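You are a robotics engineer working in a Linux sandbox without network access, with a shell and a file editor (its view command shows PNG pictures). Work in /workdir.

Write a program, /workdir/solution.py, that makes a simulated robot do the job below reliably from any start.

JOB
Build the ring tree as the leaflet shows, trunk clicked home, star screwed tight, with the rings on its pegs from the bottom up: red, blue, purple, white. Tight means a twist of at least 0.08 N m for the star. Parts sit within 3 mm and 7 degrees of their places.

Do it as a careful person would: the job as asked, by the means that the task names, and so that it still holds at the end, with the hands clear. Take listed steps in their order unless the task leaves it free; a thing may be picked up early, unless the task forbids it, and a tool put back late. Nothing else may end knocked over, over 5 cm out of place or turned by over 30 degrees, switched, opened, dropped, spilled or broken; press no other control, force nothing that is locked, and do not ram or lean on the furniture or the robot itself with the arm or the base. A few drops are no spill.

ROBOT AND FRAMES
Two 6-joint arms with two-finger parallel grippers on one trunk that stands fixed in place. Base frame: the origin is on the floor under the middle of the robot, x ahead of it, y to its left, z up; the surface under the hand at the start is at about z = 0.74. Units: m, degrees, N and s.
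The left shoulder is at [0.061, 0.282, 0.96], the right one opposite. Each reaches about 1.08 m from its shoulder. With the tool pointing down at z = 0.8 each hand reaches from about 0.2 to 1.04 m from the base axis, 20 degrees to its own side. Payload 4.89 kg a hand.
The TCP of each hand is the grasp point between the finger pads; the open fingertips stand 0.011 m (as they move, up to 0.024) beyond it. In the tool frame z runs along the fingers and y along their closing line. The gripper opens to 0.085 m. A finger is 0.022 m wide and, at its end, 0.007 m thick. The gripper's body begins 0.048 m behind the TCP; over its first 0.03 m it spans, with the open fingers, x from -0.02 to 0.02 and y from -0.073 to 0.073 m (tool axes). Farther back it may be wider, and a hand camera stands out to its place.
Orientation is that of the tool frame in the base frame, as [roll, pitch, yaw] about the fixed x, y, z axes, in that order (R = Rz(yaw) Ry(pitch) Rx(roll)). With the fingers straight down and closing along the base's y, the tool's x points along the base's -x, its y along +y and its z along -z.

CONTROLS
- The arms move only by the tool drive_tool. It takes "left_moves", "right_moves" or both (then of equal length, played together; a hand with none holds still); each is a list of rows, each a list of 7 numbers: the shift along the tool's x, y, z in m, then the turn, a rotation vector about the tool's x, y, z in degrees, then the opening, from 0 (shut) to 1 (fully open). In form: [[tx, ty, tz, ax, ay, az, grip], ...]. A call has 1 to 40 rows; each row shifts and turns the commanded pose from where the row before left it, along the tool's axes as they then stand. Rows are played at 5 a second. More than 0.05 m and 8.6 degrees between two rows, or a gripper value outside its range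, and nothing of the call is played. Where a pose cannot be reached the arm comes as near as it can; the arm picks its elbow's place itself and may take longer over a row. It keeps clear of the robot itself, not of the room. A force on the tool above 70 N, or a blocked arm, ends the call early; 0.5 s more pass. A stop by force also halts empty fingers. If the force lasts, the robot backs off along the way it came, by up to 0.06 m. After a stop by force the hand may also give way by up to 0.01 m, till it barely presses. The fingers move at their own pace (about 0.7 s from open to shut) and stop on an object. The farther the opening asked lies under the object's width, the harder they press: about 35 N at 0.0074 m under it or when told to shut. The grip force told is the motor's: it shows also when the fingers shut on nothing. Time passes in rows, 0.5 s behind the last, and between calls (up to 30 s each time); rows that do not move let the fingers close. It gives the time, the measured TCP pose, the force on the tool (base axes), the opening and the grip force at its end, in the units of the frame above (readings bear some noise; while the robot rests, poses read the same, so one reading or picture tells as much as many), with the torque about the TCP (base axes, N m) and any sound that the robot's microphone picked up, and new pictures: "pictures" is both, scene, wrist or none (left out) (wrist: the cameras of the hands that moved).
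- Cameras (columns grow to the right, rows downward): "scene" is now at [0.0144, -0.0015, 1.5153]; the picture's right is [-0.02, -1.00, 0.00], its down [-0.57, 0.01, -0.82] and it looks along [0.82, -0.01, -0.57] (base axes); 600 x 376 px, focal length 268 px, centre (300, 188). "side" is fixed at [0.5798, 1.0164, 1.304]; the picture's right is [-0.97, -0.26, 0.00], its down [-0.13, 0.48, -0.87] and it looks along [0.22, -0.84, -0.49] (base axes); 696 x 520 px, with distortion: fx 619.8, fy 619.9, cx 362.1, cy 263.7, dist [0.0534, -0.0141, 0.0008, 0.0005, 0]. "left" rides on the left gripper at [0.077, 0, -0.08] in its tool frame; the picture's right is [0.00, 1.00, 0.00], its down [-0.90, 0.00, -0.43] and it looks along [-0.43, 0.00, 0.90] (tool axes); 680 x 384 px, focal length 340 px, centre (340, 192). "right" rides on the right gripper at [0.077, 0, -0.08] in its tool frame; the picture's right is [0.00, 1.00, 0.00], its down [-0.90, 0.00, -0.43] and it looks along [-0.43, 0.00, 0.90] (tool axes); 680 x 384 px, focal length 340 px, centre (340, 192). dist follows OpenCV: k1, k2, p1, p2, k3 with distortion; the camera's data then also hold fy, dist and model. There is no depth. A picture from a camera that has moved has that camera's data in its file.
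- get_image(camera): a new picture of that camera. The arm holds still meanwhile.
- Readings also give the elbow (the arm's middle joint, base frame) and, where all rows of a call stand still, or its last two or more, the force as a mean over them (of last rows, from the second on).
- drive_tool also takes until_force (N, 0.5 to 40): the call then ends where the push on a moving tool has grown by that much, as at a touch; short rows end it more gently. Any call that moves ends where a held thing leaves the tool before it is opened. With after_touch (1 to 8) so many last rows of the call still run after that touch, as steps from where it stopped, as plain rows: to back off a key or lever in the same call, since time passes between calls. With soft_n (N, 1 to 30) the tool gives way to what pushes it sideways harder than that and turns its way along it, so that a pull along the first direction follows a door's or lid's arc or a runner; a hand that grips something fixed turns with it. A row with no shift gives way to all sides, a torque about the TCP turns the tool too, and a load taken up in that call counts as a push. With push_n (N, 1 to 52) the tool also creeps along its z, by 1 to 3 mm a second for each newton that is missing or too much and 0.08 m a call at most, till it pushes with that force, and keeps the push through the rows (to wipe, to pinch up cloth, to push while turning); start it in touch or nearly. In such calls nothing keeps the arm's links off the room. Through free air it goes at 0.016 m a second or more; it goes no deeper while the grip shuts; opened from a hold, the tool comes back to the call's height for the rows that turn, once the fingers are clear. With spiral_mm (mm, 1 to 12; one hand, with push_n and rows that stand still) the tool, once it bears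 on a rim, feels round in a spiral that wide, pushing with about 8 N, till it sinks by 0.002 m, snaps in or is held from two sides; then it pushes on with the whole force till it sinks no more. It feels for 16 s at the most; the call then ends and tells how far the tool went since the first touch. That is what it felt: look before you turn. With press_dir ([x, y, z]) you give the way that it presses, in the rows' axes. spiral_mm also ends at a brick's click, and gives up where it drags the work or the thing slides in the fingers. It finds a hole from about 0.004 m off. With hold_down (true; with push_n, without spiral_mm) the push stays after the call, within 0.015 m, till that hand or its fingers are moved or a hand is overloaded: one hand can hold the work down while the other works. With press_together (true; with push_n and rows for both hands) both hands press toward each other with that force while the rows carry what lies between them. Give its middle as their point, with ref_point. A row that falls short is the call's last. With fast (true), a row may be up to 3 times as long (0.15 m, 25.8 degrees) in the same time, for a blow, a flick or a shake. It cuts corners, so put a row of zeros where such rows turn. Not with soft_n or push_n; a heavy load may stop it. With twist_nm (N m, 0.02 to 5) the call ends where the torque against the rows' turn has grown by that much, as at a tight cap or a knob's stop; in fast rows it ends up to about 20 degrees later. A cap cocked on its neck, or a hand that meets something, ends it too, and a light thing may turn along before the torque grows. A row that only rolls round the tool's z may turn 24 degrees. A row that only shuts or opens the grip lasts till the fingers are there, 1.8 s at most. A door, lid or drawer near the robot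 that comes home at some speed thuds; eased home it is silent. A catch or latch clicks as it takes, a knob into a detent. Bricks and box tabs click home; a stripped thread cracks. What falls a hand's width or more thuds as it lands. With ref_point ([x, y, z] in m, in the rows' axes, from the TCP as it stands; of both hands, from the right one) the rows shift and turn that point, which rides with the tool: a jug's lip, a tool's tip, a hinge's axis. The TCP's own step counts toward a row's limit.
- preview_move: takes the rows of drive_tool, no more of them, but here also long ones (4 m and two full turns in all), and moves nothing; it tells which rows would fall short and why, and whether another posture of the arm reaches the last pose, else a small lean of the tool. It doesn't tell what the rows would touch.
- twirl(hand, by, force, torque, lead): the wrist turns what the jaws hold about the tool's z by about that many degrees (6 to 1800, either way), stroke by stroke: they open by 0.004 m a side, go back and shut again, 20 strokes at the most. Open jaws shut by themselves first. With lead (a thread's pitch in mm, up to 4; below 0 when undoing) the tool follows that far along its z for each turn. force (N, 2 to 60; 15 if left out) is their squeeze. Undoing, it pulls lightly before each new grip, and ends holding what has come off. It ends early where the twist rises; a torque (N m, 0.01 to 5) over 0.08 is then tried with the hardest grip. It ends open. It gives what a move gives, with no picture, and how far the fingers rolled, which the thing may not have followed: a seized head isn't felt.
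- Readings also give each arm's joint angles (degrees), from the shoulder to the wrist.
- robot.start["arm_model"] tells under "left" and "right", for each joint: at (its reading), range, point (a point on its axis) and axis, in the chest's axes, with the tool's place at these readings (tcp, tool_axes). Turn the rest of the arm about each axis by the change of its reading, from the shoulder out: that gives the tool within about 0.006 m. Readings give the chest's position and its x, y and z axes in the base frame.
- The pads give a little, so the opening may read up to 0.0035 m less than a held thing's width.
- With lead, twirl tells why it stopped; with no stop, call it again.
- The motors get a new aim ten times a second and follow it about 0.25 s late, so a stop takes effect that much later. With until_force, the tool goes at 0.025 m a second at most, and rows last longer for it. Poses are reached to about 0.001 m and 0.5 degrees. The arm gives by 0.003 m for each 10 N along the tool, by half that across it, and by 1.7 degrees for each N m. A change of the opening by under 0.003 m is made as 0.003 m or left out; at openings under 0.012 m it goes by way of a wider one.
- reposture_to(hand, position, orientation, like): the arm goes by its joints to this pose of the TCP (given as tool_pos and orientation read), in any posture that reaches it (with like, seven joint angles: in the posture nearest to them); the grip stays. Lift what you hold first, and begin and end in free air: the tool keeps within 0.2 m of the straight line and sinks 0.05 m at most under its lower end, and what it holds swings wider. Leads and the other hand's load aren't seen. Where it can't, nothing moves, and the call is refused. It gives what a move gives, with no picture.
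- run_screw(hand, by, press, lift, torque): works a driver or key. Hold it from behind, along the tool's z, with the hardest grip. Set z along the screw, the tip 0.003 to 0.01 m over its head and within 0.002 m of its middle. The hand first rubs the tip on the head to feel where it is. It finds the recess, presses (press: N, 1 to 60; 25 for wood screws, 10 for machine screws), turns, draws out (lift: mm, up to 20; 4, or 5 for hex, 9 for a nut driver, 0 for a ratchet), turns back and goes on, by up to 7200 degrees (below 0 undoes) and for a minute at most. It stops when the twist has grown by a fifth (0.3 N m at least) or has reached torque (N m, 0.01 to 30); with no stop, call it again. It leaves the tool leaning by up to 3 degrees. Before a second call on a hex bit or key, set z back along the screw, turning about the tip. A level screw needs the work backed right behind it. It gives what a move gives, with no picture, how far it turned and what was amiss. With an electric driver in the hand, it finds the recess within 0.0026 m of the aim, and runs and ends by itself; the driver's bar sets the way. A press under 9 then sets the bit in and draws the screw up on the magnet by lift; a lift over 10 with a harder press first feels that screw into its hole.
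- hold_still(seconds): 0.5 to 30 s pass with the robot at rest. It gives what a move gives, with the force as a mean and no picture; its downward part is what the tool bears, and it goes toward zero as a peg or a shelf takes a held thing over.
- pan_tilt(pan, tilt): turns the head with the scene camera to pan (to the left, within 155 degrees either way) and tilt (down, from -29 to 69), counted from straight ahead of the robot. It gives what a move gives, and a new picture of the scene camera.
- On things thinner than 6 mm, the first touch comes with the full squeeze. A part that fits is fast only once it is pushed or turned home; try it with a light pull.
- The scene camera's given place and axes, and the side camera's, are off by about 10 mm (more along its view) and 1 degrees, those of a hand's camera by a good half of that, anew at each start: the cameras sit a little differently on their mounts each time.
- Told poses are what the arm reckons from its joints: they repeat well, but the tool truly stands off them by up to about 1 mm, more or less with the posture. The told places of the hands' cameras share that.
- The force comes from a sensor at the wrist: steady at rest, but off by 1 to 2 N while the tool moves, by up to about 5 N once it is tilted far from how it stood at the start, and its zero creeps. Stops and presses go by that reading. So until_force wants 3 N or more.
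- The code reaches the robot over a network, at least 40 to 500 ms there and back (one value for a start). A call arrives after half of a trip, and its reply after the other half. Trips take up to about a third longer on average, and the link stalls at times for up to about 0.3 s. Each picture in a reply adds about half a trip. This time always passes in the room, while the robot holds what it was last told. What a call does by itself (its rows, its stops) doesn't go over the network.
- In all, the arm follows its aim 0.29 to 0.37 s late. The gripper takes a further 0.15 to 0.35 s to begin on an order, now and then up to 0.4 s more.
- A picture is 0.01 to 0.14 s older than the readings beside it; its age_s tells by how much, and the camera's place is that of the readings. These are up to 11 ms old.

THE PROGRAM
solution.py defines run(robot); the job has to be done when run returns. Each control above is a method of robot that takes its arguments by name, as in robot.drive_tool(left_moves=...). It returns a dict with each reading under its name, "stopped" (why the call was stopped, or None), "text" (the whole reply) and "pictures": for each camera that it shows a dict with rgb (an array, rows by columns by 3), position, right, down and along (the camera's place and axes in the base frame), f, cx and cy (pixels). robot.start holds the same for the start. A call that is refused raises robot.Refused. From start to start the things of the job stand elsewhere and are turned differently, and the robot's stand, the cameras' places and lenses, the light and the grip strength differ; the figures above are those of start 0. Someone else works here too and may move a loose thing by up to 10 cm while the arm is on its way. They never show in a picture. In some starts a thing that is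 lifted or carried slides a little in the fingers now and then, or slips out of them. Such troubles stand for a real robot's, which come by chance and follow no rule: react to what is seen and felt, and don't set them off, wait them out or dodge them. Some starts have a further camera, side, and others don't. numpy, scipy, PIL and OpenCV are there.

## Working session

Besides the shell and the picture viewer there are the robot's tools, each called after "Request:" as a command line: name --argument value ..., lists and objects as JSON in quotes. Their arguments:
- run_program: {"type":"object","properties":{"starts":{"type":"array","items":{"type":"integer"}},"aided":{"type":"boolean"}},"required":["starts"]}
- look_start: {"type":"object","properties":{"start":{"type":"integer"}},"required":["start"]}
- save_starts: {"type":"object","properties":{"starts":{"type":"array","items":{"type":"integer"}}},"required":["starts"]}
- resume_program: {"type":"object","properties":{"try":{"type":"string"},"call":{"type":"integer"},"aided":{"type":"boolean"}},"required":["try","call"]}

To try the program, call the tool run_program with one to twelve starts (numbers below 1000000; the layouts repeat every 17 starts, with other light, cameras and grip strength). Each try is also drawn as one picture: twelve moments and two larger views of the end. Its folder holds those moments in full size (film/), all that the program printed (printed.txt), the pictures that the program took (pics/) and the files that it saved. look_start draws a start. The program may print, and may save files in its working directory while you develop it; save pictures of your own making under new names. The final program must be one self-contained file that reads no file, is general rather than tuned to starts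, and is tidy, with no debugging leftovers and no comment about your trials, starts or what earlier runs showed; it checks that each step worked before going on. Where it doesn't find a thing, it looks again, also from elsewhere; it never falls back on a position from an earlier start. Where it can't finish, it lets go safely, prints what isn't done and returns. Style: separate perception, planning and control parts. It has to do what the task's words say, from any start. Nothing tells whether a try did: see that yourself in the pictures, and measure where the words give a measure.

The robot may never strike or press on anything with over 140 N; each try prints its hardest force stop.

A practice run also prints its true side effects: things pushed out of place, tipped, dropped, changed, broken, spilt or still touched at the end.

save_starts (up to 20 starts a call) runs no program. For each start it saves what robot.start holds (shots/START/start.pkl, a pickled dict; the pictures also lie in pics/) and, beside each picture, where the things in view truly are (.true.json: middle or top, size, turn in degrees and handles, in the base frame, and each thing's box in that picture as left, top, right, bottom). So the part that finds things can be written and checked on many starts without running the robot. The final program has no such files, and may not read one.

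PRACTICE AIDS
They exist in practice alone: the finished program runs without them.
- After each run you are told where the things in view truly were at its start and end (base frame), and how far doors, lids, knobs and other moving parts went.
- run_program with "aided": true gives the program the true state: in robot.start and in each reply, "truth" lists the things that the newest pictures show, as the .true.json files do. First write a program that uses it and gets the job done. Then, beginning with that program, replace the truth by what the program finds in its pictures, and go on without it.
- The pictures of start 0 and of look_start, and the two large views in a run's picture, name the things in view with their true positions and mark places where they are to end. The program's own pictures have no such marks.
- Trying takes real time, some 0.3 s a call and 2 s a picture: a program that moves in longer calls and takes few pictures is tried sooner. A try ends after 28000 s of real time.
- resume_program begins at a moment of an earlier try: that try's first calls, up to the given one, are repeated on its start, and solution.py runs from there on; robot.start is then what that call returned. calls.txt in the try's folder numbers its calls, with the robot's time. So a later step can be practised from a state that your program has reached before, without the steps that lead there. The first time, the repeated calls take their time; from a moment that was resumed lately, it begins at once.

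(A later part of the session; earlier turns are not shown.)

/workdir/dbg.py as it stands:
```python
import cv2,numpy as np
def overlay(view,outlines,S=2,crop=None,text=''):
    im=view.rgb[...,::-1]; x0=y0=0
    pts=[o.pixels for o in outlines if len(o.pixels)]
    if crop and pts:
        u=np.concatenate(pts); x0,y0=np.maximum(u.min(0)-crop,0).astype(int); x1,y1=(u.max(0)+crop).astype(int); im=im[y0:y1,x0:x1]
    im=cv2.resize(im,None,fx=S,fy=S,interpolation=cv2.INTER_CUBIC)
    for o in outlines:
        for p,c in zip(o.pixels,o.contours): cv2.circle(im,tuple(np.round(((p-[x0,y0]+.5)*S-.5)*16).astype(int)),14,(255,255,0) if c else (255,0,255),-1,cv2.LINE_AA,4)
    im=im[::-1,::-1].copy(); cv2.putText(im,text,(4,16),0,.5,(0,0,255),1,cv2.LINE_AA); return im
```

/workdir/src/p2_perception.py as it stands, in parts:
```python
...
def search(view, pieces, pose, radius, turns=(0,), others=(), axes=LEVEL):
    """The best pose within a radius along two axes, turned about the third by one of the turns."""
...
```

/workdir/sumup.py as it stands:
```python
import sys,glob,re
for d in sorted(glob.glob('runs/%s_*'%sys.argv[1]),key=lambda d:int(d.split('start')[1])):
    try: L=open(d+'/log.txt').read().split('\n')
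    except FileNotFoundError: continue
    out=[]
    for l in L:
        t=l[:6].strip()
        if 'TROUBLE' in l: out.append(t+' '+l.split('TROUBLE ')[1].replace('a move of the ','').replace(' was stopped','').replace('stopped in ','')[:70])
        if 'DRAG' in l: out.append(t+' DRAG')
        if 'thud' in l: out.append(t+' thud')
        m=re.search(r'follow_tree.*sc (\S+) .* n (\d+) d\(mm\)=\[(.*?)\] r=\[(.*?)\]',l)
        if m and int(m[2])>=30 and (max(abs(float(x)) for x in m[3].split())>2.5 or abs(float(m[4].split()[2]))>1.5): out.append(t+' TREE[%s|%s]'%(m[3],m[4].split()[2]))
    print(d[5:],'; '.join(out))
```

```bash
cd /workdir && python3 sumup.py 031; grep -v "look \|presence" runs/031_start96/log.txt | cut -c1-230 | head -70
```

```text
031_start86 977.1 right hand: row 6 (right hand): the held thing left the tool; the comm; 1089.5 left hand: row 7 (left hand): the held thing left the tool; the comman
031_start87 325.6 something is in the way to the longest bough; 973.5 the bead isn't between the fingers; 1048.0 the bead isn't between the fingers
031_start88 
031_start90 456.4 TREE[-1.9 -3.3 -1. |0.3]; 934.8 thud; 934.8 right hand: row 17 (right hand): the held thing left the tool; the com; 1139.0 the star isn't as the plan had it
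031_start92 
031_start94 
031_start95 1033.8 right hand: row 12 (right hand): the held thing left the tool; the com; 1096.3 right hand: row 7 (right hand): the held thing left the tool; the comm; 1207.7 right hand: row 7 (right hand): the held thing left the tool; the comm
031_start96 239.9 the trunk isn't on its seat; 292.5 DRAG; 316.1 something is in the way to the trunk; 389.8 TREE[-2.1  2.3 -2.9|0.4]; 484.3 left hand: the arm fell short; 550.9 left hand: the arm fell short; 619.1 left hand: the arm fell short; 683.0 left hand: the arm fell short; 747.9 left hand: the arm fell short; 819.8 left hand: the arm fell short; 819.8 left hand: the arm fell short
031_start97 143.5 the trunk isn't between the fingers; 212.5 TREE[ 2.7 -0.7  0.6|0.1]; 558.0 TREE[-3.9  0.  -0.6|-0.3]
031_start98 831.0 the bead isn't where it was; 1512.9 TREE[2.8 2.4 0.1|-3.3]
031_start100 489.6 the blue ring isn't between the fingers
031_start101 
  31.0 FOUND v [0, 1, 2, 3, 4, 5, 6, 7] 21 long bough 0.910 0.329 s0.84; longest bough 0.807 0.330 s0.81; short bough 0.911 0.188 s0.81; top bough 0.685 0.416 s0.79; base 0.770 0.014 s0.76; bead 0.590 0.069 s0.75; bead 0.644 0.015
  73.8 FOUND v [0, 1, 2, 3, 10, 11, 4, 5, 6, 7, 8, 9] 21 long bough 0.909 0.329 s0.83; short bough 0.908 0.189 s0.83; longest bough 0.806 0.330 s0.82; top bough 0.685 0.416 s0.81; base 0.771 0.014 s0.76; bead 0.624 0.171 s0.76; be
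  73.8 PICK base [0.771 0.014] left tilt 0 cam low at [0.    0.    0.045] cost 0.0 to [0.755 0.046] call 27
 105.9    locate base v [12] sc 0.78 sn 0.78 n 287 d(mm)=[-2.3  2.1 -1.6] r=[0. 0. 0.]
 110.7    play l 11 {'until_force': 6.0} stop: None off [ 0.2 -0.5  0.1] z 0.0440 F [ 0.  -0.7  0.5] Tz 0.010 j6 0 w 0.0663 
 112.7    play l 2 {} stop: None off [0.  0.2 0. ] z 0.0439 F [0.4 0.5 0.2] Tz 0.060 j6 0 w 0.0479 
 116.7    follow_load base v [14] sc 0.70 sn 0.63 n 219 d(mm)=[0. 0. 0.] r=[-0. -0.  0.]
 119.5    follow_load base v [15] sc 0.63 sn 0.56 n 219 d(mm)=[0. 0. 0.] r=[ 0. -0.  0.]
 123.1    play l 11 {'until_force': 6.0} stop: None off [-0.4 -0.2  0.5] z 0.0449 F [  0.7  -0.1 -11.1] Tz 0.010 j6 -2 w 0.0479 
 124.8    play l 2 {} stop: None off [-0.3 -0.2  0.5] z 0.0449 F [ 0.6 -0.4 -0.1] Tz 0.020 j6 -2 w 0.0657 
 127.0 PICK trunk [ 0.627 -0.174] right tilt 45 cam low at [-0.02 -0.    0.1 ] cost 0.6 to base call 40
 148.6    locate trunk v [16] sc 0.92 sn 0.99 n 94 d(mm)=[-0.3 -0.   0.3] r=[-0.  -0.  -0.1]
 153.3    play r 11 {'until_force': 6.0} stop: None off [ 0.7 -0.3  0. ] z 0.0272 F [-0.9  0.6 -0.2] Tz 0.040 j6 -69 w 0.032 
 155.3    play r 2 {} stop: None off [-0.1  0.   0.2] z 0.0274 F [-1.1  0.4  0.1] Tz 0.080 j6 -69 w 0.0139 
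 162.9    follow_load trunk v [18] sc 0.58 sn 0.60 n 59 d(mm)=[-0.3 -0.  -0. ] r=[-0.   0.1 -0. ]
 162.9    follow_tree base v [18] sc 0.75 sn 0.61 n 203 d(mm)=[ 2.3 -2.2  0.3] r=[-0.  -0.  -0.1]
 166.6    follow_load trunk v [19] sc 0.75 sn 0.86 n 59 d(mm)=[-0.1  0.1 -0.2] r=[ 0.   0.1 -0. ]
 166.6    follow_tree base v [19] sc 0.85 sn 0.92 n 97 d(mm)=[0.3 0.  0.1] r=[ 0.  0. -0.]
 169.4    follow_load trunk v [20] sc 0.69 sn 0.78 n 58 d(mm)=[-0.  -0.  -0.1] r=[-0.  0. -0.]
 169.4    follow_tree base v [19, 20] sc 0.78 sn 0.85 n 144 d(mm)=[-0.1  0.   0.2] r=[ 0.  0. -0.]
 176.9    play r 29 {'until_force': 6.0, 'soft_n': 2} stop: None off [0.4 0.7 2.9] z 0.1320 F [-1.1 -1.2  1.9] Tz 0.030 j6 46 w 0.0139 
 178.6    play r 12 {'until_force': 6.0, 'soft_n': 2} stop: row 6 (right hand): TOUCH off [-0.5  0.3 13.9] z 0.1318 F [-0.5 -1.2 -0.6] Tz 0.080 j6 46 w 0.0139 
 181.4    play r 10 {'push_n': 9, 'soft_n': 2} stop: None off [ 0.4  0.2 -0.2] z 0.1316 F [-1.9 -0.5  8.7] Tz 0.000 j6 46 w 0.0139 
 198.5    play r 10 {'push_n': 9, 'spiral_mm': 4} stop: None off [-1.5  1.3 -4.9] z 0.1267 F [-3.6 -2.   5.3] Tz 0.050 j6 46 w 0.0139 {'the right tool went since the first touch': [-0.0015, 0.0013, -0.0049]}
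 200.0    play r 8 {'until_force': 6.0, 'soft_n': 2} stop: row 5 (right hand): TOUCH off [0.3 0.  8.6] z 0.1265 F [-0.1 -1.8 -0.9] Tz 0.090 j6 45 w 0.0139 
 202.8    play r 10 {'push_n': 9, 'soft_n': 2} stop: None off [-0.5  0.  -0.2] z 0.1263 F [-1.2 -1.3  7.3] Tz 0.080 j6 45 w 0.0139 
 219.8    play r 10 {'push_n': 9, 'spiral_mm': 4} stop: None off [ 2.2 -5.7 -3.8] z 0.1225 F [4.6 6.1 3.6] Tz 0.100 j6 44 w 0.0145 {'the right tool went since the first touch': [0.0023, -0.006, -0.0038]}
 221.4    play r 4 {'until_force': 6.0, 'soft_n': 2} stop: row 4 (right hand): TOUCH off [-0.2  0.4  4.5] z 0.1224 F [ 0.3  0.5 -0.7] Tz 0.050 j6 44 w 0.0145 
 224.3    play r 10 {'push_n': 9, 'soft_n': 2} stop: None off [ 0.1  0.3 -0.1] z 0.1223 F [-0.5  0.6  9.1] Tz 0.030 j6 44 w 0.0139 
 226.3    play r 2 {} stop: None off [-0.1 -0.2 -0.1] z 0.1222 F [ 0.  -1.3 -1.7] Tz 0.030 j6 44 w 0.032 
 239.9 TROUBLE the trunk isn't on its seat
 239.9 SURVEY call 71 doubted ['trunk']
 273.3    follow_tree base v [30, 29] sc 0.73 sn 0.62 n 294 d(mm)=[-0.6 -0.1 -0.1] r=[-0.   0.   0.1]
 292.5    stray trunk sc 0.66 sn 0.76 share 0.63
 292.5 HUNT ['trunk'] at [0.76  0.052 0.816] v [33, 34, 35] ('trunk', array([0.758, 0.042, 0.857]), 'lean 4') None
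 292.5 SURVEYED missing {}
 292.5 DRAG trunk [0.758 0.042 0.857] left tilt 25 az -64 w 0.020 cost 1.0 by [-0.075 -0.13 ] call 96
 312.7    play l 11 {'until_force': 6.0} stop: row 9 (left hand): TOUCH off [ 0.1 -0.1  7.4] z 0.1395 F [ 0.9 -0.3 -1.1] Tz 0.000 j6 132 w 0.0317 
 314.0    play l 5 {'until_force': 6.0} stop: row 3 (left hand): TOUCH off [ 0.3 -0.3  7.4] z 0.1395 F [ 0.9 -0.4 -0.5] Tz 0.000 j6 132 w 0.0317 
 316.1 TROUBLE something is in the way to the trunk
 318.3 SURVEY call 102 doubted ['trunk']
 349.4    follow_tree base v [42, 41] sc 0.78 sn 0.66 n 294 d(mm)=[ 0.5 -0.1 -0.2] r=[-0.  0.  0.]
 368.9    stray trunk sc 0.66 sn 0.75 share 0.64
 368.9 HUNT ['trunk'] at [0.771 0.047 0.814] v [45, 46, 47] ('trunk', array([0.758, 0.04 , 0.877]), 'lean 4') None
 368.9 SURVEYED missing {}
 368.9 PICK trunk [0.758 0.04 ] left tilt 45 cam low at [-0.02 -0.    0.1 ] cost 0.5 to base call 126
 377.9    locate trunk v [48] sc 0.79 sn 0.92 n 108 d(mm)=[ 1.3 -0.7 -0. ] r=[0.  0.  1.1]
 382.6    play l 11 {'until_force': 6.0} stop: None off [ 0.7 -0.7  0.5] z 0.1216 F [ 2.6 -0.9 -2.1] Tz 0.050 j6 -2 w 0.032 
 384.8    play l 2 {} stop: None off [ 0.   0.4 -1. ] z 0.1207 F [ 3.3  1.6 -2.6] Tz 0.020 j6 -2 w 0.0139 
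 389.8    follow_load trunk v [50] sc 0.46 sn 0.46 n 59 d(mm)=[0.  0.1 0. ] r=[ 0.  0. -0.]
 389.8    follow_tree base v [50] sc 0.81 sn 0.77 n 164 d(mm)=[-2.1  2.3 -2.9] r=[0.  0.  0.4]
 393.0    follow_load trunk v [51] sc 0.69 sn 0.87 n 53 d(mm)=[ 0.5 -0.   8.6] r=[0.4 0.8 0. ]
 393.0    follow_tree base v [51] sc 0.98 sn 1.00 n 62 d(mm)=[ 0.  -0.2  0.1] r=[0. 0. 0.]
 395.9    follow_load trunk v [52] sc 0.66 sn 0.85 n 53 d(mm)=[-0.1  0.  -0.1] r=[0.  0.1 0. ]
 395.9    follow_tree base v [51, 52] sc 0.80 sn 0.84 n 138 d(mm)=[-0.2 -0.   0.1] r=[ 0.  0. -0.]
 398.4    follow_load trunk v [53] sc 0.66 sn 0.85 n 53 d(mm)=[-0.1  0.  -0. ] r=[ 0.  0. -0.]
 398.4    follow_tree base v [51, 53] sc 0.80 sn 0.83 n 138 d(mm)=[-0.2  0.1  0.2] r=[0. 0. 0.]
 405.6    play l 29 {'until_force': 6.0, 'soft_n': 2} stop: None off [0.8 0.2 1.5] z 0.1198 F [ 3.1 -0.6 -3.5] Tz -0.030 j6 -1 w 0.0139 
 407.2    play l 11 {'until_force': 6.0, 'soft_n': 2} stop: row 5 (left hand): TOUCH off [-0.1  0.  12.5] z 0.1197 F [ 3.7 -0.5 -2.2] Tz -0.040 j6 -1 w 0.0139 
 410.0    play l 10 {'push_n': 9, 'soft_n': 2} stop: None off [-0.2  0.1 -0.3] z 0.1194 F [2.3 0.  9.6] Tz -0.050 j6 -1 w 0.0139 
 427.1    play l 10 {'push_n': 9, 'spiral_mm': 4} stop: None off [ 6.8 -1.8 -2.6] z 0.1168 F [-2.1  5.6  4.1] Tz 0.080 j6 -1 w 0.0139 {'the left tool went since the first touch': [0.0065, -0.0018, -0.0026]}
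 428.8    play l 9 {'until_force': 6.0, 'soft_n': 2} stop: row 6 (left hand): TOUCH off [-0.9 -0.3  9. ] z 0.1162 F [ 2.4 -0.2 -2.1] Tz -0.030 j6 -1 w 0.0139 
 431.6    play l 10 {'push_n': 9, 'soft_n': 2} stop: None off [-0.2  0.  -0.3] z 0.1159 F [ 2.7 -0.3  7.8] Tz 0.010 j6 -1 w 0.0139 
 448.6    play l 10 {'push_n': 9, 'spiral_mm': 4} stop: None off [-0.3 -0.1 -3.4] z 0.1125 F [-2.8  0.8  3.2] Tz 0.120 j6 -1 w 0.0139 {'the left tool went since the first touch': [-0.0004, -0.0002, -0.0033]}
 450.4    play l 5 {'until_force': 6.0, 'soft_n': 2} stop: row 5 (left hand): TOUCH off [ 0.1 -0.2  5.1] z 0.1123 F [ 5.  -1.9 -3.5] Tz 0.050 j6 -1 w 0.0139 
 453.2    play l 10 {'push_n': 9, 'soft_n': 2} stop: None off [-0.2  0.1 -0.2] z 0.1121 F [ 2.4 -0.2  9.3] Tz 0.000 j6 -1 w 0.0139 
 455.5    play l 2 {} stop: None off [0. 0. 0.] z 0.1121 F [ 2.9 -0.8 -3.8] Tz 0.000 j6 -1 w 0.032 
 457.7    follow_tree base v [54] sc 0.87 sn 0.74 n 246 d(mm)=[-0.5 -0.5 -0.2] r=[ 0.  -0.   0.1]
 463.1    follow_tree base v [55] sc 0.79 sn 0.74 n 279 d(mm)=[-0.2  0.2  0. ] r=[ 0.  -0.   0.1]
 468.5    play l 13 {'until_force': 4} stop: row 12 (left hand): TOUCH off [0.4 0.2 4.9] z 0.2756 F [ 0.6 -1.   1.1] Tz 0.010 j6 -1 w 0.0 
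```

View /workdir/runs/031_start96/film.png

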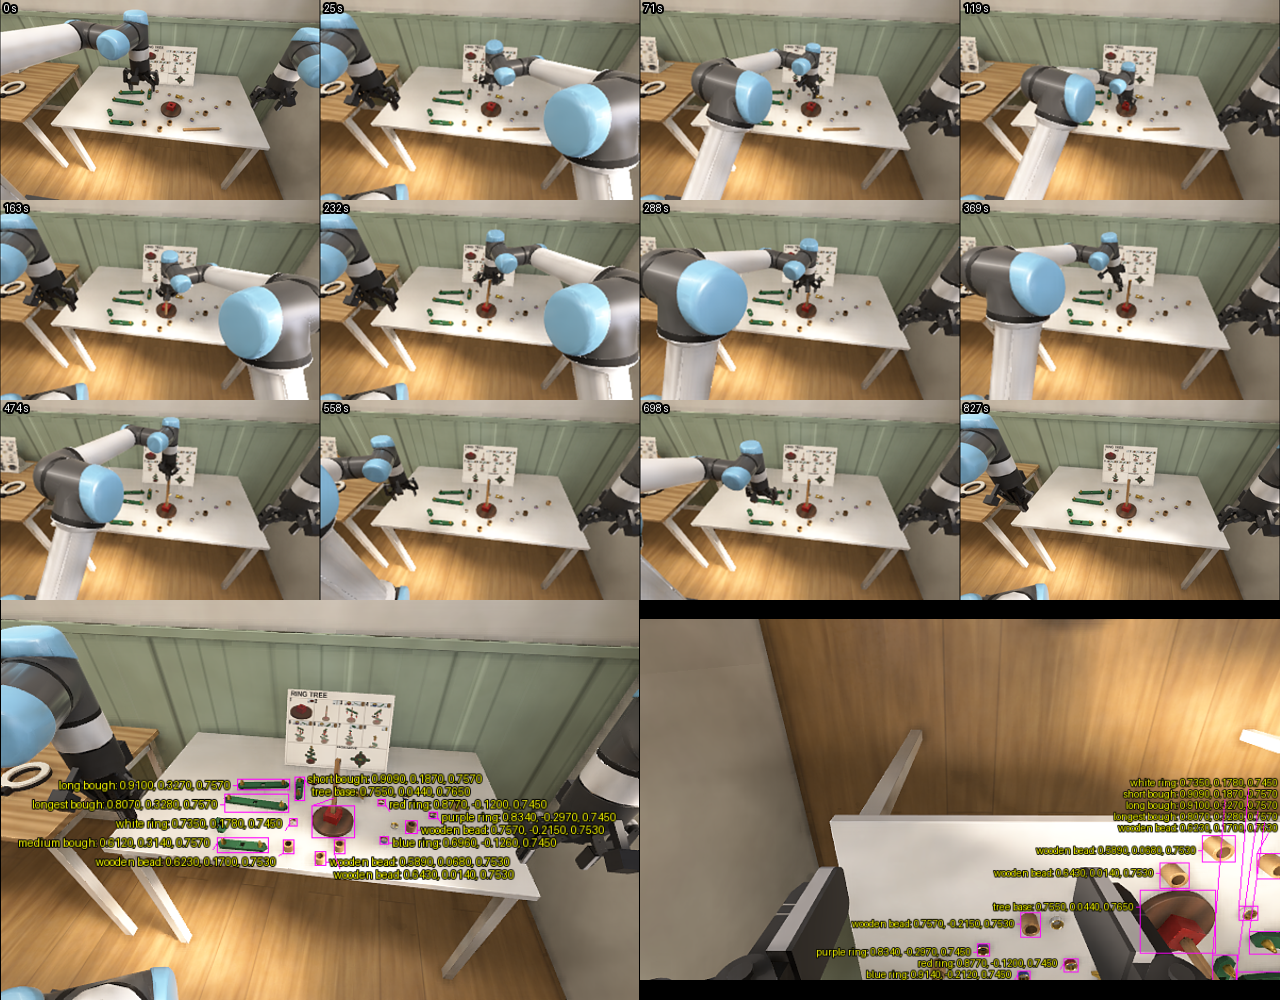

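```bash
cd /workdir && grep -v "look \|presence" runs/031_start96/log.txt | cut -c1-200 | sed -n 70,100p; grep -n "presence trunk" runs/031_start96/log.txt | head; sed -n 140,342p src/p1_geometry.py
```

```text
 468.5    play l 13 {'until_force': 4} stop: row 12 (left hand): TOUCH off [0.4 0.2 4.9] z 0.2756 F [ 0.6 -1.   1.1] Tz 0.010 j6 -1 w 0.0 
 471.3    play l 10 {'push_n': 20} stop: None off [-0.3 -0.2 -0.2] z 0.2754 F [-2.4  0.4 20.3] Tz 0.020 j6 -1 w 0.0 
 474.1    play l 10 {'push_n': 30} stop: None off [-0.2 -0.3  0. ] z 0.2754 F [-3.   0.8 29.2] Tz 0.010 j6 -1 w 0.0 
 477.0    play l 10 {'push_n': 40} stop: None off [-0.1 -0.3 -0.1] z 0.2753 F [-5.1  1.2 40.3] Tz 0.020 j6 -1 w 0.0 
 479.8    play l 10 {'push_n': 48} stop: None off [ 0.   0.2 -0.1] z 0.2752 F [-8.   0.6 49.3] Tz 0.030 j6 -1 w 0.0 
 482.6    play l 10 {'push_n': 52} stop: None off [-0.2 -0.3  0. ] z 0.2752 F [-6.7  1.9 52.5] Tz 0.020 j6 -1 w 0.0 
 484.3    play l 4 {} stop: the arm fell short off [  1.8   0.3 -28.3] z 0.2764 F [ 0.6 -0.1  0. ] Tz 0.010 j6 -1 w 0.0 
 484.3 TROUBLE a move of the left hand was stopped: the arm fell short
 486.5 SURVEY call 163 doubted []
 515.0    follow_tree base v [61, 60] sc 0.71 sn 0.46 n 271 d(mm)=[ 2.4 -1.2  0.8] r=[ 0. -0.  0.]
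 515.0 SURVEYED missing {}
 529.8    follow_tree base v [64] sc 0.79 sn 0.65 n 280 d(mm)=[-2.   0.7 -0.1] r=[ 0. -0.  0.]
 535.1    play l 13 {'until_force': 4} stop: row 12 (left hand): TOUCH off [0.  1.  4.3] z 0.2757 F [ 0.4 -0.3  0.5] Tz -0.010 j6 -1 w 0.0 
 537.9    play l 10 {'push_n': 20} stop: None off [-0.4 -0.4 -0.2] z 0.2755 F [-1.4  0.5 18.7] Tz 0.000 j6 -1 w 0.0 
 540.7    play l 10 {'push_n': 30} stop: None off [-0.2 -0.1 -0.2] z 0.2753 F [-3.   1.3 29.7] Tz -0.020 j6 -1 w 0.0 
 543.6    play l 10 {'push_n': 40} stop: None off [-0.1  0.1 -0.1] z 0.2752 F [-3.2  0.5 40.1] Tz -0.010 j6 -1 w 0.0 
 546.4    play l 10 {'push_n': 48} stop: None off [ 0.   0.1 -0.1] z 0.2751 F [-4.4  0.8 48.5] Tz 0.000 j6 -1 w 0.0 
 549.2    play l 10 {'push_n': 52} stop: None off [-0.2 -0.5  0. ] z 0.2751 F [-5.9  2.1 52.3] Tz -0.010 j6 -1 w 0.0 
 550.9    play l 4 {} stop: the arm fell short off [  1.4   0.1 -29.7] z 0.2757 F [ 0.1 -0.6  0.5] Tz -0.010 j6 -1 w 0.0 
 550.9 TROUBLE a move of the left hand was stopped: the arm fell short
 553.1 SURVEY call 192 doubted []
 583.3    follow_tree base v [70, 69] sc 0.63 sn 0.40 n 269 d(mm)=[ 1.4 -0.3  0.6] r=[-0.  0. -0.]
 583.3 SURVEYED missing {}
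 598.0    follow_tree base v [73] sc 0.75 sn 0.61 n 280 d(mm)=[-1.6  0.6 -0.1] r=[ 0. -0.  0.]
 603.3    play l 13 {'until_force': 4} stop: row 12 (left hand): TOUCH off [0.1 0.2 3.9] z 0.2758 F [-0.3 -0.2  1.3] Tz 0.010 j6 -1 w 0.0 
 606.1    play l 10 {'push_n': 20} stop: None off [-0.2 -0.4 -0.2] z 0.2756 F [-3.5  0.8 20.5] Tz 0.020 j6 -1 w 0.0 
 609.0    play l 10 {'push_n': 30} stop: None off [-0.3 -0.4 -0.4] z 0.2752 F [-4.6  1.  29.7] Tz 0.010 j6 -1 w 0.0 
 611.8    play l 10 {'push_n': 40} stop: None off [-0.1  0.  -0.1] z 0.2751 F [-7.4  0.6 38.9] Tz 0.010 j6 -1 w 0.0 
 614.6    play l 10 {'push_n': 48} stop: None off [ 0.   0.2 -0.1] z 0.2750 F [-8.6  1.3 48.1] Tz 0.010 j6 -1 w 0.0 
 617.5    play l 10 {'push_n': 52} stop: None off [-0.1 -0.2  0. ] z 0.2750 F [-9.1  1.5 51.5] Tz 0.000 j6 -1 w 0.0 
 619.1    play l 4 {} stop: the arm fell short off [  1.1   0.7 -28. ] z 0.2779 F [ 0.2 -0.3 -0.4] Tz 0.000 j6 -1 w 0.0 
33: 153.3    presence trunk v17 0.90 
55: 228.6    presence trunk v21 0.24 
57: 232.3    presence trunk v22 0.25 
59: 235.7    presence trunk v23 0.19 
61: 239.9    presence trunk v24 0.32 
105: 382.6    presence trunk v49 0.74 
130: 457.7    presence trunk v54 0.79 
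    @staticmethod
    def _along(a, b):
        length = np.linalg.norm(b - a)
        count = max(1, round(length / 0.003)) if length > 0.0012 else 0
        return [a + (b - a) * (k + 0.5) / count for k in range(count)]

    @staticmethod
    def _across(a, b, c, d):
        """Points from a to b, as many as the longer of the edges ab and cd needs."""
        return np.linspace(a, b, 1 + math.ceil(max(np.linalg.norm(b - a), np.linalg.norm(d - c)) / 0.005))


def circle(sides):
    angles = np.arange(sides) * 2 * math.pi / sides
    return np.c_[np.cos(angles), np.sin(angles)]


SQUARE = np.array([(1.0, -1.0), (1.0, 1.0), (-1.0, 1.0), (-1.0, -1.0)])


def loft(section, profile, paint, pose=np.eye(4)):
    """Scales a section to each (size, height) of the profile; paint is one name, or one for each band."""
    rings = [apply(pose, np.c_[section * size, np.full(len(section), height)]) for size, height in profile]
    return rings, [paint] * (len(profile) - 1) if isinstance(paint, str) else paint


def cuboid(low, high, paint):
    middle, half = (np.array(high) + low) / 2, (np.array(high) - low) / 2
    profile = [(0, -half[2]), (1, -half[2]), (1, half[2]), (0, half[2])]
    return loft(SQUARE * half[:2], profile, paint, shift(*middle))


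# The kit. Each part's origin is the middle of its underside, with z along the trunk.
SOCKET_FLOOR, SOCKET_TOP = 0.018, 0.050
TRUNK_LENGTH, STUD_LENGTH = 0.222, 0.012
THREAD_LENGTH = 0.007
BEAD_HEIGHT, PLATE_HEIGHT, PEG_TOP = 0.026, 0.012, 0.034
PEG_INSET = 0.022
BOUGH_LENGTHS = {"longest bough": 0.24, "long bough": 0.20, "medium bough": 0.16, "short bough": 0.12,
                 "top bough": 0.072}
WHEELS = ("bead", "ring")
RING_COLOURS = ("red", "blue", "purple", "white")
STAR_MIDDLE = 0.0384


def peg_offsets(kind):
    reach = BOUGH_LENGTHS[kind] / 2 - PEG_INSET
    return () if kind == "top bough" else (reach, -reach)


def bough_shape(kind):
    end, half, hole, top = BOUGH_LENGTHS[kind] / 2, 0.015, 0.0077, PLATE_HEIGHT - 0.0005
    rim = np.array([(end - 0.012, -half), (end, 0), (end - 0.012, half)])
    bore = np.array([(hole, -hole), (hole, 0), (hole, hole)])
    rings = [np.c_[np.vstack([side, -side]), np.full(6, height)]
             for side, height in ((bore, 0), (rim, 0), (rim, top), (bore, top), (bore, 0))]
    peg = [(0, top), (0.0082, top), (0.0081, 0.019), (0.003, PEG_TOP - 0.0005), (0, PEG_TOP - 0.0005)]
    return Shape((rings, ["green"] * 4), *[loft(circle(20), peg, "gold", shift(x)) for x in peg_offsets(kind)])


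def star_shape():
    section = (circle(10) * np.tile([0.0265, 0.0122], 5)[:, None]) @ turn("z", 90)[:2, :2].T
    plate = [(0, -0.0044), (1, -0.0044), (1, 0.0044), (0, 0.0044)]
    hub = [(0, 0), (0.0135, 0), (0.0135, 0.0141), (0.004, 0.028), (0, 0.028)]
    return Shape(loft(circle(28), hub, "gold"), loft(section, plate, "gold", shift(z=STAR_MIDDLE) @ turn("x", 90)))


@cache
def shape_of(kind):
    if kind == "base":
        disc = [(0, 0), (0.0697, 0), (0.0697, 0.0157), (0.0677, 0.0177), (0, 0.0177)]
        block = [(0, 0.0177), (0.024, 0.0177), (0.024, 0.0493), (0.009, 0.0493), (0.0075, 0.048),
                 (0.0075, SOCKET_FLOOR), (0, SOCKET_FLOOR)]
        return Shape(loft(circle(64), disc, "brown"), loft(SQUARE, block, ["red"] * 4 + ["plain"] * 2))
    if kind == "leaflet":
        return Shape(cuboid((0, -LEAFLET_WIDTH / 2 - 0.02, 0), (0.003, LEAFLET_WIDTH / 2 + 0.02, 0.3), "plain"))
    if kind == "trunk":
        top = TRUNK_LENGTH
        wood = [(0, 0), (0.0055, 0), (0.007, 0.0015), (0.007, top - 0.0015), (0.0055, top), (0, top)]
        stud = [(0, top), (0.0027, top), (0.0027, top + STUD_LENGTH), (0, top + STUD_LENGTH)]
        return Shape(loft(SQUARE, wood, "wood"), loft(circle(12), stud, "plain"))
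    if kind == "bead":
        profile = [(0.0104, 0), (0.016, 0), (0.016, 0.0257), (0.0104, BEAD_HEIGHT), (0.0104, 0)]
        return Shape(loft(circle(32), profile, "wood"))
    if kind == "ring":
        profile = [(0.0096, 0), (0.0117, 0), (0.0117, 0.0085), (0.0111, 0.01), (0.0096, 0.0097), (0.0096, 0)]
        return Shape(loft(circle(32), profile, ["gold", "band", "gold", "gold", "gold"]))
    return star_shape() if kind == "star" else bough_shape(kind)


@cache
def symmetries(kind, flipped=False):
    """The turns about its own z that leave a part looking the same; with flipped, also those end over end."""
    count = {"base": 4, "trunk": 4, "bead": 24, "ring": 24}.get(kind, 2)
    turns = [turn("z", 360 * k / count) for k in range(count)]
    flip = shift(z=shape_of(kind).high[2]) @ turn("x", 180)
    return turns + [flip @ turned for turned in turns if flipped and kind in (*WHEELS, "top bough")]


def lying(kind):
    """How a loose part rests on the table, from a frame on the table under its middle."""
    if kind == "trunk":
        return shift(-TRUNK_LENGTH / 2, 0, 0.007) @ turn("y", 90)
    if kind == "star":
        return shift(-0.03, 0, 0.0149) @ turn("y", 98.7) @ turn("z", 90)
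    return np.eye(4)


def laid(kind, pose):
    """The like for a part that touches the table, turned as in this pose."""
    corners = apply(pose, shape_of(kind).triangles.reshape(-1, 3))
    low, high = corners.min(axis=0), corners.max(axis=0)
    return shift(*-(low + high)[:2] / 2, -low[2]) @ pose


def height_of(kind, pose):
    """How far a part's lowest point is over the table."""
    return pose[2, 3] - laid(kind, pose)[2, 3] - TABLE_Z


def grounded(kind, pose):
    """The pose with the part right on the table, if it is nearly so."""
    return raised(pose, -height_of(kind, pose)) if height_of(kind, pose) < 0.005 else pose


def toppled(kind, pose):
    """Whether a part that should lie on its underside is far from doing so."""
    return kind not in ("trunk", "star") and min(lean(pose @ twin) for twin in symmetries(kind, flipped=True)) > 35


def on_table(x, y, yaw=0.0):
    return shift(x, y, TABLE_Z) @ turn("z", yaw)


@dataclass(eq=False)
class Part:
    kind: str
    pose: np.ndarray
    score: float = 0.0
    colour_votes: np.ndarray = field(default_factory=lambda: np.zeros(len(RING_COLOURS)))
    colour: str = ""

    @property
    def name(self):
        return f"{self.colour} {self.kind}".strip()

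    @property
    def colour_unsure(self):
        votes = self.colour_votes
        return bool(self.colour) and votes[RING_COLOURS.index(self.colour)] < max(4, 0.7 * votes.sum())

    @property
    def shape(self):
        return shape_of(self.kind)

    @property
    def middle(self):
        return apply(self.pose, (self.shape.low + self.shape.high) / 2)

    @property
    def skin(self):
        return apply(self.pose, self.shape.skin)


def skins(parts, without=None):
    """The points on the surfaces of some parts."""
    return np.concatenate([np.zeros((0, 3))] + [part.skin for part in parts if part is not without])


# The hand, in the tool frame.
FULL_OPENING = 0.0852
PAD_HALF_WIDTH, PAD_THICKNESS, PAD_LENGTH = 0.011, 0.007, 0.0375
NOMINAL_MOUNT = shift(0.0767, 0, -0.08) @ turn("y", -25.5) @ turn("z", 90)


def fingertip(opening):
    """How far the fingertips stand beyond the TCP; they swing on links 0.0571 long."""
    return 0.0245 - 0.0571 + math.sqrt(0.0571 ** 2 - (opening / 2 - 0.006) ** 2)


def finger_boxes(opening):
    """The pads first, then the finger backs and links, each as (low corner, high corner)."""
    inner, tip = opening / 2, fingertip(opening)
    one_side = [((-PAD_HALF_WIDTH, inner, tip - PAD_LENGTH), (PAD_HALF_WIDTH, inner + PAD_THICKNESS, tip)),
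                ((-0.008, inner + PAD_THICKNESS, tip - PAD_LENGTH), (0.008, inner + 0.014, tip - 0.006)),
                ((-0.018, inner, tip - 0.055), (0.018, inner + 0.033, tip - PAD_LENGTH)),
                ((-0.018, min(inner, 0.02), -0.095), (0.018, 0.064 + opening / 8, tip - 0.055))]
    boxes = []
    for low, high in one_side:
        boxes += [(low, high), ((low[0], -high[1], low[2]), (high[0], -low[1], high[2]))]
    return boxes


BODY_BOXES = [((-0.02, -0.042, -0.10), (0.02, 0.042, -0.048)),
              ((-0.056, -0.018, -0.122), (-0.028, 0.018, -0.083)),
              ((0.036, -0.006, -0.126), (0.07, 0.006, -0.098)),
              ((0.065, -0.014, -0.115), (0.094, 0.014, -0.080)),
              ((0.09, -0.014, -0.11), (0.101, 0.014, -0.092))]


@cache
def hand_shape(opening):
    return Shape(*[cuboid(low, high, "hand") for low, high in finger_boxes(opening) + BODY_BOXES[:1]])
```

```bash
cd /workdir && python3 - <<'E'
import glob,re
for d in sorted(glob.glob('runs/02[789]_*')+glob.glob('runs/031_*')):
    L=open(d+'/log.txt').read().split('\n')
    i=next((k for k,l in enumerate(L) if 'PICK trunk' in l and 'to base' in l),None)
    out=[]
    for l in L[i+1:]:
        if 'PICK' in l and 'trunk' not in l: break
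        m=re.search(r"play (\w) (\d+) (\{.*?\}) stop: (.*?) off \[(.*?)\] z (\S+) F \[(.*?)\]",l)
        if m and ('soft_n' in m[3] or 'push_n' in m[3] or "'until_force': 4}" in m[3]):
            o=eval(m[3]); out.append(('S' if 'spiral_mm' in o else 'P%d'%o['push_n'] if 'push_n' in o else 'T' if o['until_force']==4 else 'f')+':%.1f'%(float(m[6])*1000)+('*' if 'snap' in l else ''))
    print(d[5:],re.search(r'tilt \d+ cam \w+ at \[.*?\]',L[i])[0],' '.join(out[:16]))
E
```

```text
027_start34 tilt 45 cam low at [-0.02 -0.    0.1 ] f:129.7 f:119.4 T:277.7 P20:276.3* f:262.2 f:170.7 f:152.3 f:88.2 f:82.6 f:170.5 f:108.4 f:103.5
027_start36 tilt 45 cam low at [-0.02 -0.    0.1 ] f:129.6 f:118.5 T:278.2 P20:277.8 P30:276.8* f:259.8 f:170.9 f:86.8 f:80.7 f:170.1 f:109.0 f:103.5
027_start38 tilt 45 cam low at [-0.02 -0.    0.15] f:178.8 f:168.7 T:277.3 P20:276.0* f:260.4 f:170.6 f:86.7 f:81.5 f:170.9 f:109.0 f:104.4
027_start41 tilt 68 cam low at [-0.022 -0.     0.096] f:123.3 f:114.7 T:279.2 P20:277.8* f:263.1 f:173.7 f:86.8 f:81.7 f:172.0 f:109.1 f:103.9
027_start43 tilt 45 cam low at [-0.02 -0.    0.1 ] f:128.2 f:118.7 T:277.1 P20:275.6* f:262.5 f:173.8 f:87.5 f:80.7 f:181.6 f:118.1 f:113.1
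027_start46 tilt 45 cam low at [-0.02 -0.    0.1 ] f:129.5 f:118.5 T:277.4 P20:276.0* f:260.5 f:253.7 f:252.9 P9:252.8 S:168.7 f:87.0 f:80.8 f:170.5 f:108.7 f:104.0
027_start48 tilt 68 cam low at [-0.022 -0.     0.096] f:124.0 f:120.8 f:114.5 T:276.6 P20:275.0* f:268.0 f:267.5 P9:220.0 f:129.0 f:85.5 f:80.6 f:170.5 f:108.9 f:103.7
027_start49 tilt 68 cam low at [-0.022 -0.     0.096] f:124.5 f:115.1 T:277.5 P20:276.1* f:261.2 f:171.7 f:87.8 f:80.1 f:170.1 f:108.4 f:103.4
028_start52 tilt 45 cam low at [-0.02  -0.     0.125] f:155.0 f:144.5 T:278.2 P20:276.7* f:262.0 f:172.9 f:88.2 f:81.8 f:171.1 f:108.8 f:104.5
028_start53 tilt 45 cam low at [-0.02 -0.    0.1 ] f:128.2 f:118.5 T:278.1 P20:276.5* f:261.8 f:172.5 f:85.5 f:80.4 f:171.3 f:109.2 f:104.7
028_start54 tilt 45 cam low at [-0.02 -0.    0.1 ] f:146.5 f:119.2 T:277.1 P20:275.6* f:260.1 f:170.4 f:86.2 f:80.2 f:169.6 f:108.0 f:103.9
028_start56 tilt 45 cam low at [-0.02 -0.    0.1 ] f:128.5 f:118.0 T:277.7 P20:276.0* f:267.9 f:179.7 f:90.5 f:81.2 f:172.0 f:110.0 f:103.6
028_start57 tilt 45 cam low at [-0.02 -0.    0.1 ] f:128.5 f:118.6 T:276.8 P20:275.2* f:260.7 f:172.1 f:88.1 f:81.5 f:171.7 f:110.2 f:104.3
028_start59 tilt 45 cam low at [-0.02 -0.    0.1 ] f:130.5 f:119.1 T:277.2 P20:275.4* f:260.6 f:172.0 f:87.3 f:80.8 f:169.5 f:108.0 f:103.9
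028_start61 tilt 45 cam low at [-0.02 -0.    0.1 ] f:128.0 f:117.3 T:277.9 P20:276.6* f:259.3 f:169.7 f:85.1 f:80.0 f:169.7 f:108.3 f:107.3 P9:105.5
028_start62 tilt 45 cam low at [-0.02 -0.    0.1 ] f:130.1 f:118.8 T:277.5 P20:276.2* f:268.4 f:268.2 P9:268.0 S:185.4 f:95.2 f:82.3 f:170.0 f:108.0 f:103.9
028_start64 tilt 68 cam low at [-0.022 -0.     0.146] f:172.7 f:164.0 T:277.5 P20:276.0* f:267.0 f:178.6 f:89.6 f:80.1 f:169.6 f:108.0 f:103.9
028_start67 tilt 68 cam low at [-0.022 -0.     0.096] f:124.7 f:115.6 T:277.1 P20:275.6* f:260.5 f:171.2 f:86.7 f:81.4 f:169.9 f:110.2 f:103.6
029_start68 tilt 45 cam low at [-0.02 -0.    0.1 ] f:130.1 f:119.1 T:277.5 P20:277.2 P30:276.0* f:268.6 f:179.7 f:90.7 f:81.0 f:170.2 f:108.9 f:105.6
029_start72 tilt 45 cam low at [-0.02 -0.    0.15] f:172.3 f:164.4 T:277.9 P20:276.4* f:268.1 f:175.3 f:90.9 f:87.6 f:171.1 f:109.1 f:104.6
029_start74 tilt 45 cam low at [-0.02 -0.    0.1 ] f:127.6 f:118.1 T:278.0 P20:276.2* f:260.8 f:172.1 f:87.7 f:81.7 f:170.6 f:109.3 f:104.6
029_start75 tilt 68 cam low at [-0.022 -0.     0.096] f:123.9 f:115.5 T:279.1 P20:278.8 P30:277.6* f:259.9 f:170.6 f:86.1 f:80.7 f:168.9 f:108.0 f:103.3
029_start76 tilt 45 cam low at [-0.02 -0.    0.1 ] f:128.2 f:117.8 T:276.4 P20:275.0* f:259.3 f:170.8 f:86.4 f:79.9 f:170.7 f:109.3 f:104.2
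029_start77 tilt 45 cam low at [-0.02 -0.    0.1 ] f:129.9 f:119.8 T:277.8 P20:276.1* f:260.1 f:171.5 f:86.9 f:80.4 f:181.1 f:117.8 f:112.7
029_start80 tilt 45 cam low at [-0.02 -0.    0.1 ] f:130.4 f:119.6 T:277.0 P20:275.6* f:269.3 f:269.2 P9:268.5 S:182.7 f:94.2 f:82.0 f:171.8 f:110.5 f:104.4
029_start82 tilt 68 cam low at [-0.022 -0.     0.096] f:142.6 f:142.2 P9:116.5 T:278.1 P20:277.4 P30:276.2* f:268.2 f:179.5 f:90.2 f:80.7 f:169.9 f:108.1 f:103.3
029_start83 tilt 68 cam low at [-0.022 -0.     0.096] f:129.8 f:119.2 T:277.0 P20:275.7* f:260.6 f:172.3 f:145.0 f:87.7 f:80.5 f:169.9 f:108.2 f:103.6
029_start84 tilt 68 cam low at [-0.022 -0.     0.096] f:142.1 f:115.0 T:277.5 P20:275.8* f:259.3 f:170.7 f:85.9 f:80.4 f:169.5 f:110.3 f:104.2
031_start100 tilt 68 cam low at [-0.022 -0.     0.096] f:123.7 f:115.3 T:278.3 P20:276.6* f:260.0 f:171.0 f:86.7 f:81.7 f:171.2 f:109.8 f:105.3
031_start101 tilt 68 cam low at [-0.022 -0.     0.096] f:124.6 f:114.8 T:277.5 P20:276.2* f:259.7 f:170.4 f:86.5 f:80.6 f:170.5 f:108.7 f:103.1
031_start86 tilt 45 cam low at [-0.02  -0.     0.125] f:155.2 f:144.1 T:278.0 P20:276.6* f:261.5 f:172.5 f:88.1 f:81.8 f:170.6 f:108.8 f:104.0
031_start87 tilt 45 cam low at [-0.02 -0.    0.1 ] f:127.9 f:118.0 T:277.2 P20:275.6* f:269.1 f:268.6 P9:230.1 f:154.6 f:85.4 f:81.0 f:170.6 f:108.8 f:104.5
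031_start88 tilt 45 cam low at [-0.02 -0.    0.1 ] f:129.2 f:117.9 T:277.3 P20:275.8* f:269.0 f:180.1 f:90.6 f:81.6 f:169.8 f:108.1 f:103.1
031_start90 tilt 45 cam low at [-0.02 -0.    0.1 ] f:127.1 f:118.4 T:277.1 P20:275.5* f:260.0 f:170.9 f:87.3 f:81.3 f:172.4 f:111.3 f:105.6
031_start92 tilt 45 cam low at [-0.02 -0.    0.1 ] f:129.4 f:118.9 T:279.5 P20:277.7* f:269.4 f:268.5 P9:245.3 f:189.0 f:97.8 f:81.4 f:171.2 f:109.8 f:104.0
031_start94 tilt 45 cam low at [-0.02 -0.    0.1 ] f:146.9 f:119.3 T:278.1 P20:276.7* f:259.8 f:170.4 f:86.4 f:81.0 f:180.8 f:118.0 f:112.4
031_start95 tilt 45 cam low at [-0.02 -0.    0.1 ] f:129.0 f:119.1 T:277.7 P20:276.3* f:261.4 f:172.0 f:85.7 f:81.2 f:170.4 f:110.7 f:104.8
031_start96 tilt 45 cam low at [-0.02 -0.    0.1 ] f:132.0 f:131.8 P9:131.6 S:126.7 f:126.5 P9:126.3 S:122.5 f:122.4 P9:122.3 f:119.8 f:119.7 P9:119.4 S:116.8 f:116.2 P9:115.9 S:112.5
031_start97 tilt 45 cam low at [-0.02 -0.    0.1 ] f:124.4 f:116.0 T:277.8 P20:276.3* f:270.2 f:270.0 P9:269.7 S:184.0 f:148.4 f:122.0 f:87.6 f:82.4 f:170.3 f:108.4 f:103.8
031_start98 tilt 68 cam low at [-0.022 -0.     0.146] f:173.2 f:163.3 T:277.7 P20:276.1* f:260.5 f:171.3 f:86.7 f:80.7 f:169.3 f:108.5 f:103.8
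```

```bash
cd /workdir && python3 show.py runs/031_start96 "[7,4,16,19]" 1 2; cat show.py | head -50
```

```text
"""show.py RUN first last [scale] : overlays of the logged fits"""
import sys,pickle
from core import *
from dbg import *; from montage import montage
def views(d):
    V,F=pickle.load(open(d+'/fits.pkl','rb'))
    def get(n,mount=None):
        v=View.__new__(View); v.__dict__.update(V[n]); v.rgb=cv2.imread(f'{d}/v{n:03d}.png')[...,::-1].copy(); v.carried=[]
        if mount is not None: v.mount=mount
        return v
    return get,F,len(V)
if __name__=='__main__':
    get,F,N=views(sys.argv[1]); ids=eval(sys.argv[2]); S=float(sys.argv[3]) if len(sys.argv)>3 else 1; out=[]
    for n in ids:
        if n>=N: continue
        last={}
        for name,vs,pieces,before,pose,score in F:
            if vs[-1][0]==n and name!='follow_host': last[name]=(vs[-1][1],pieces,pose,score)
        v=get(n); o=[]
        for name,(m,pieces,pose,score) in last.items():
            v.mount=m; o.append(Outline(v,[(shape_of(k),p) for k,p in pieces],pose))
        out.append(overlay(v,o,S,text=f'{n} '+' '.join(f'{k[-4:]}={x[3]:.2f}' for k,x in last.items())))
    montage(out,int(sys.argv[4]) if len(sys.argv)>4 else 3,'v/a.png')
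```

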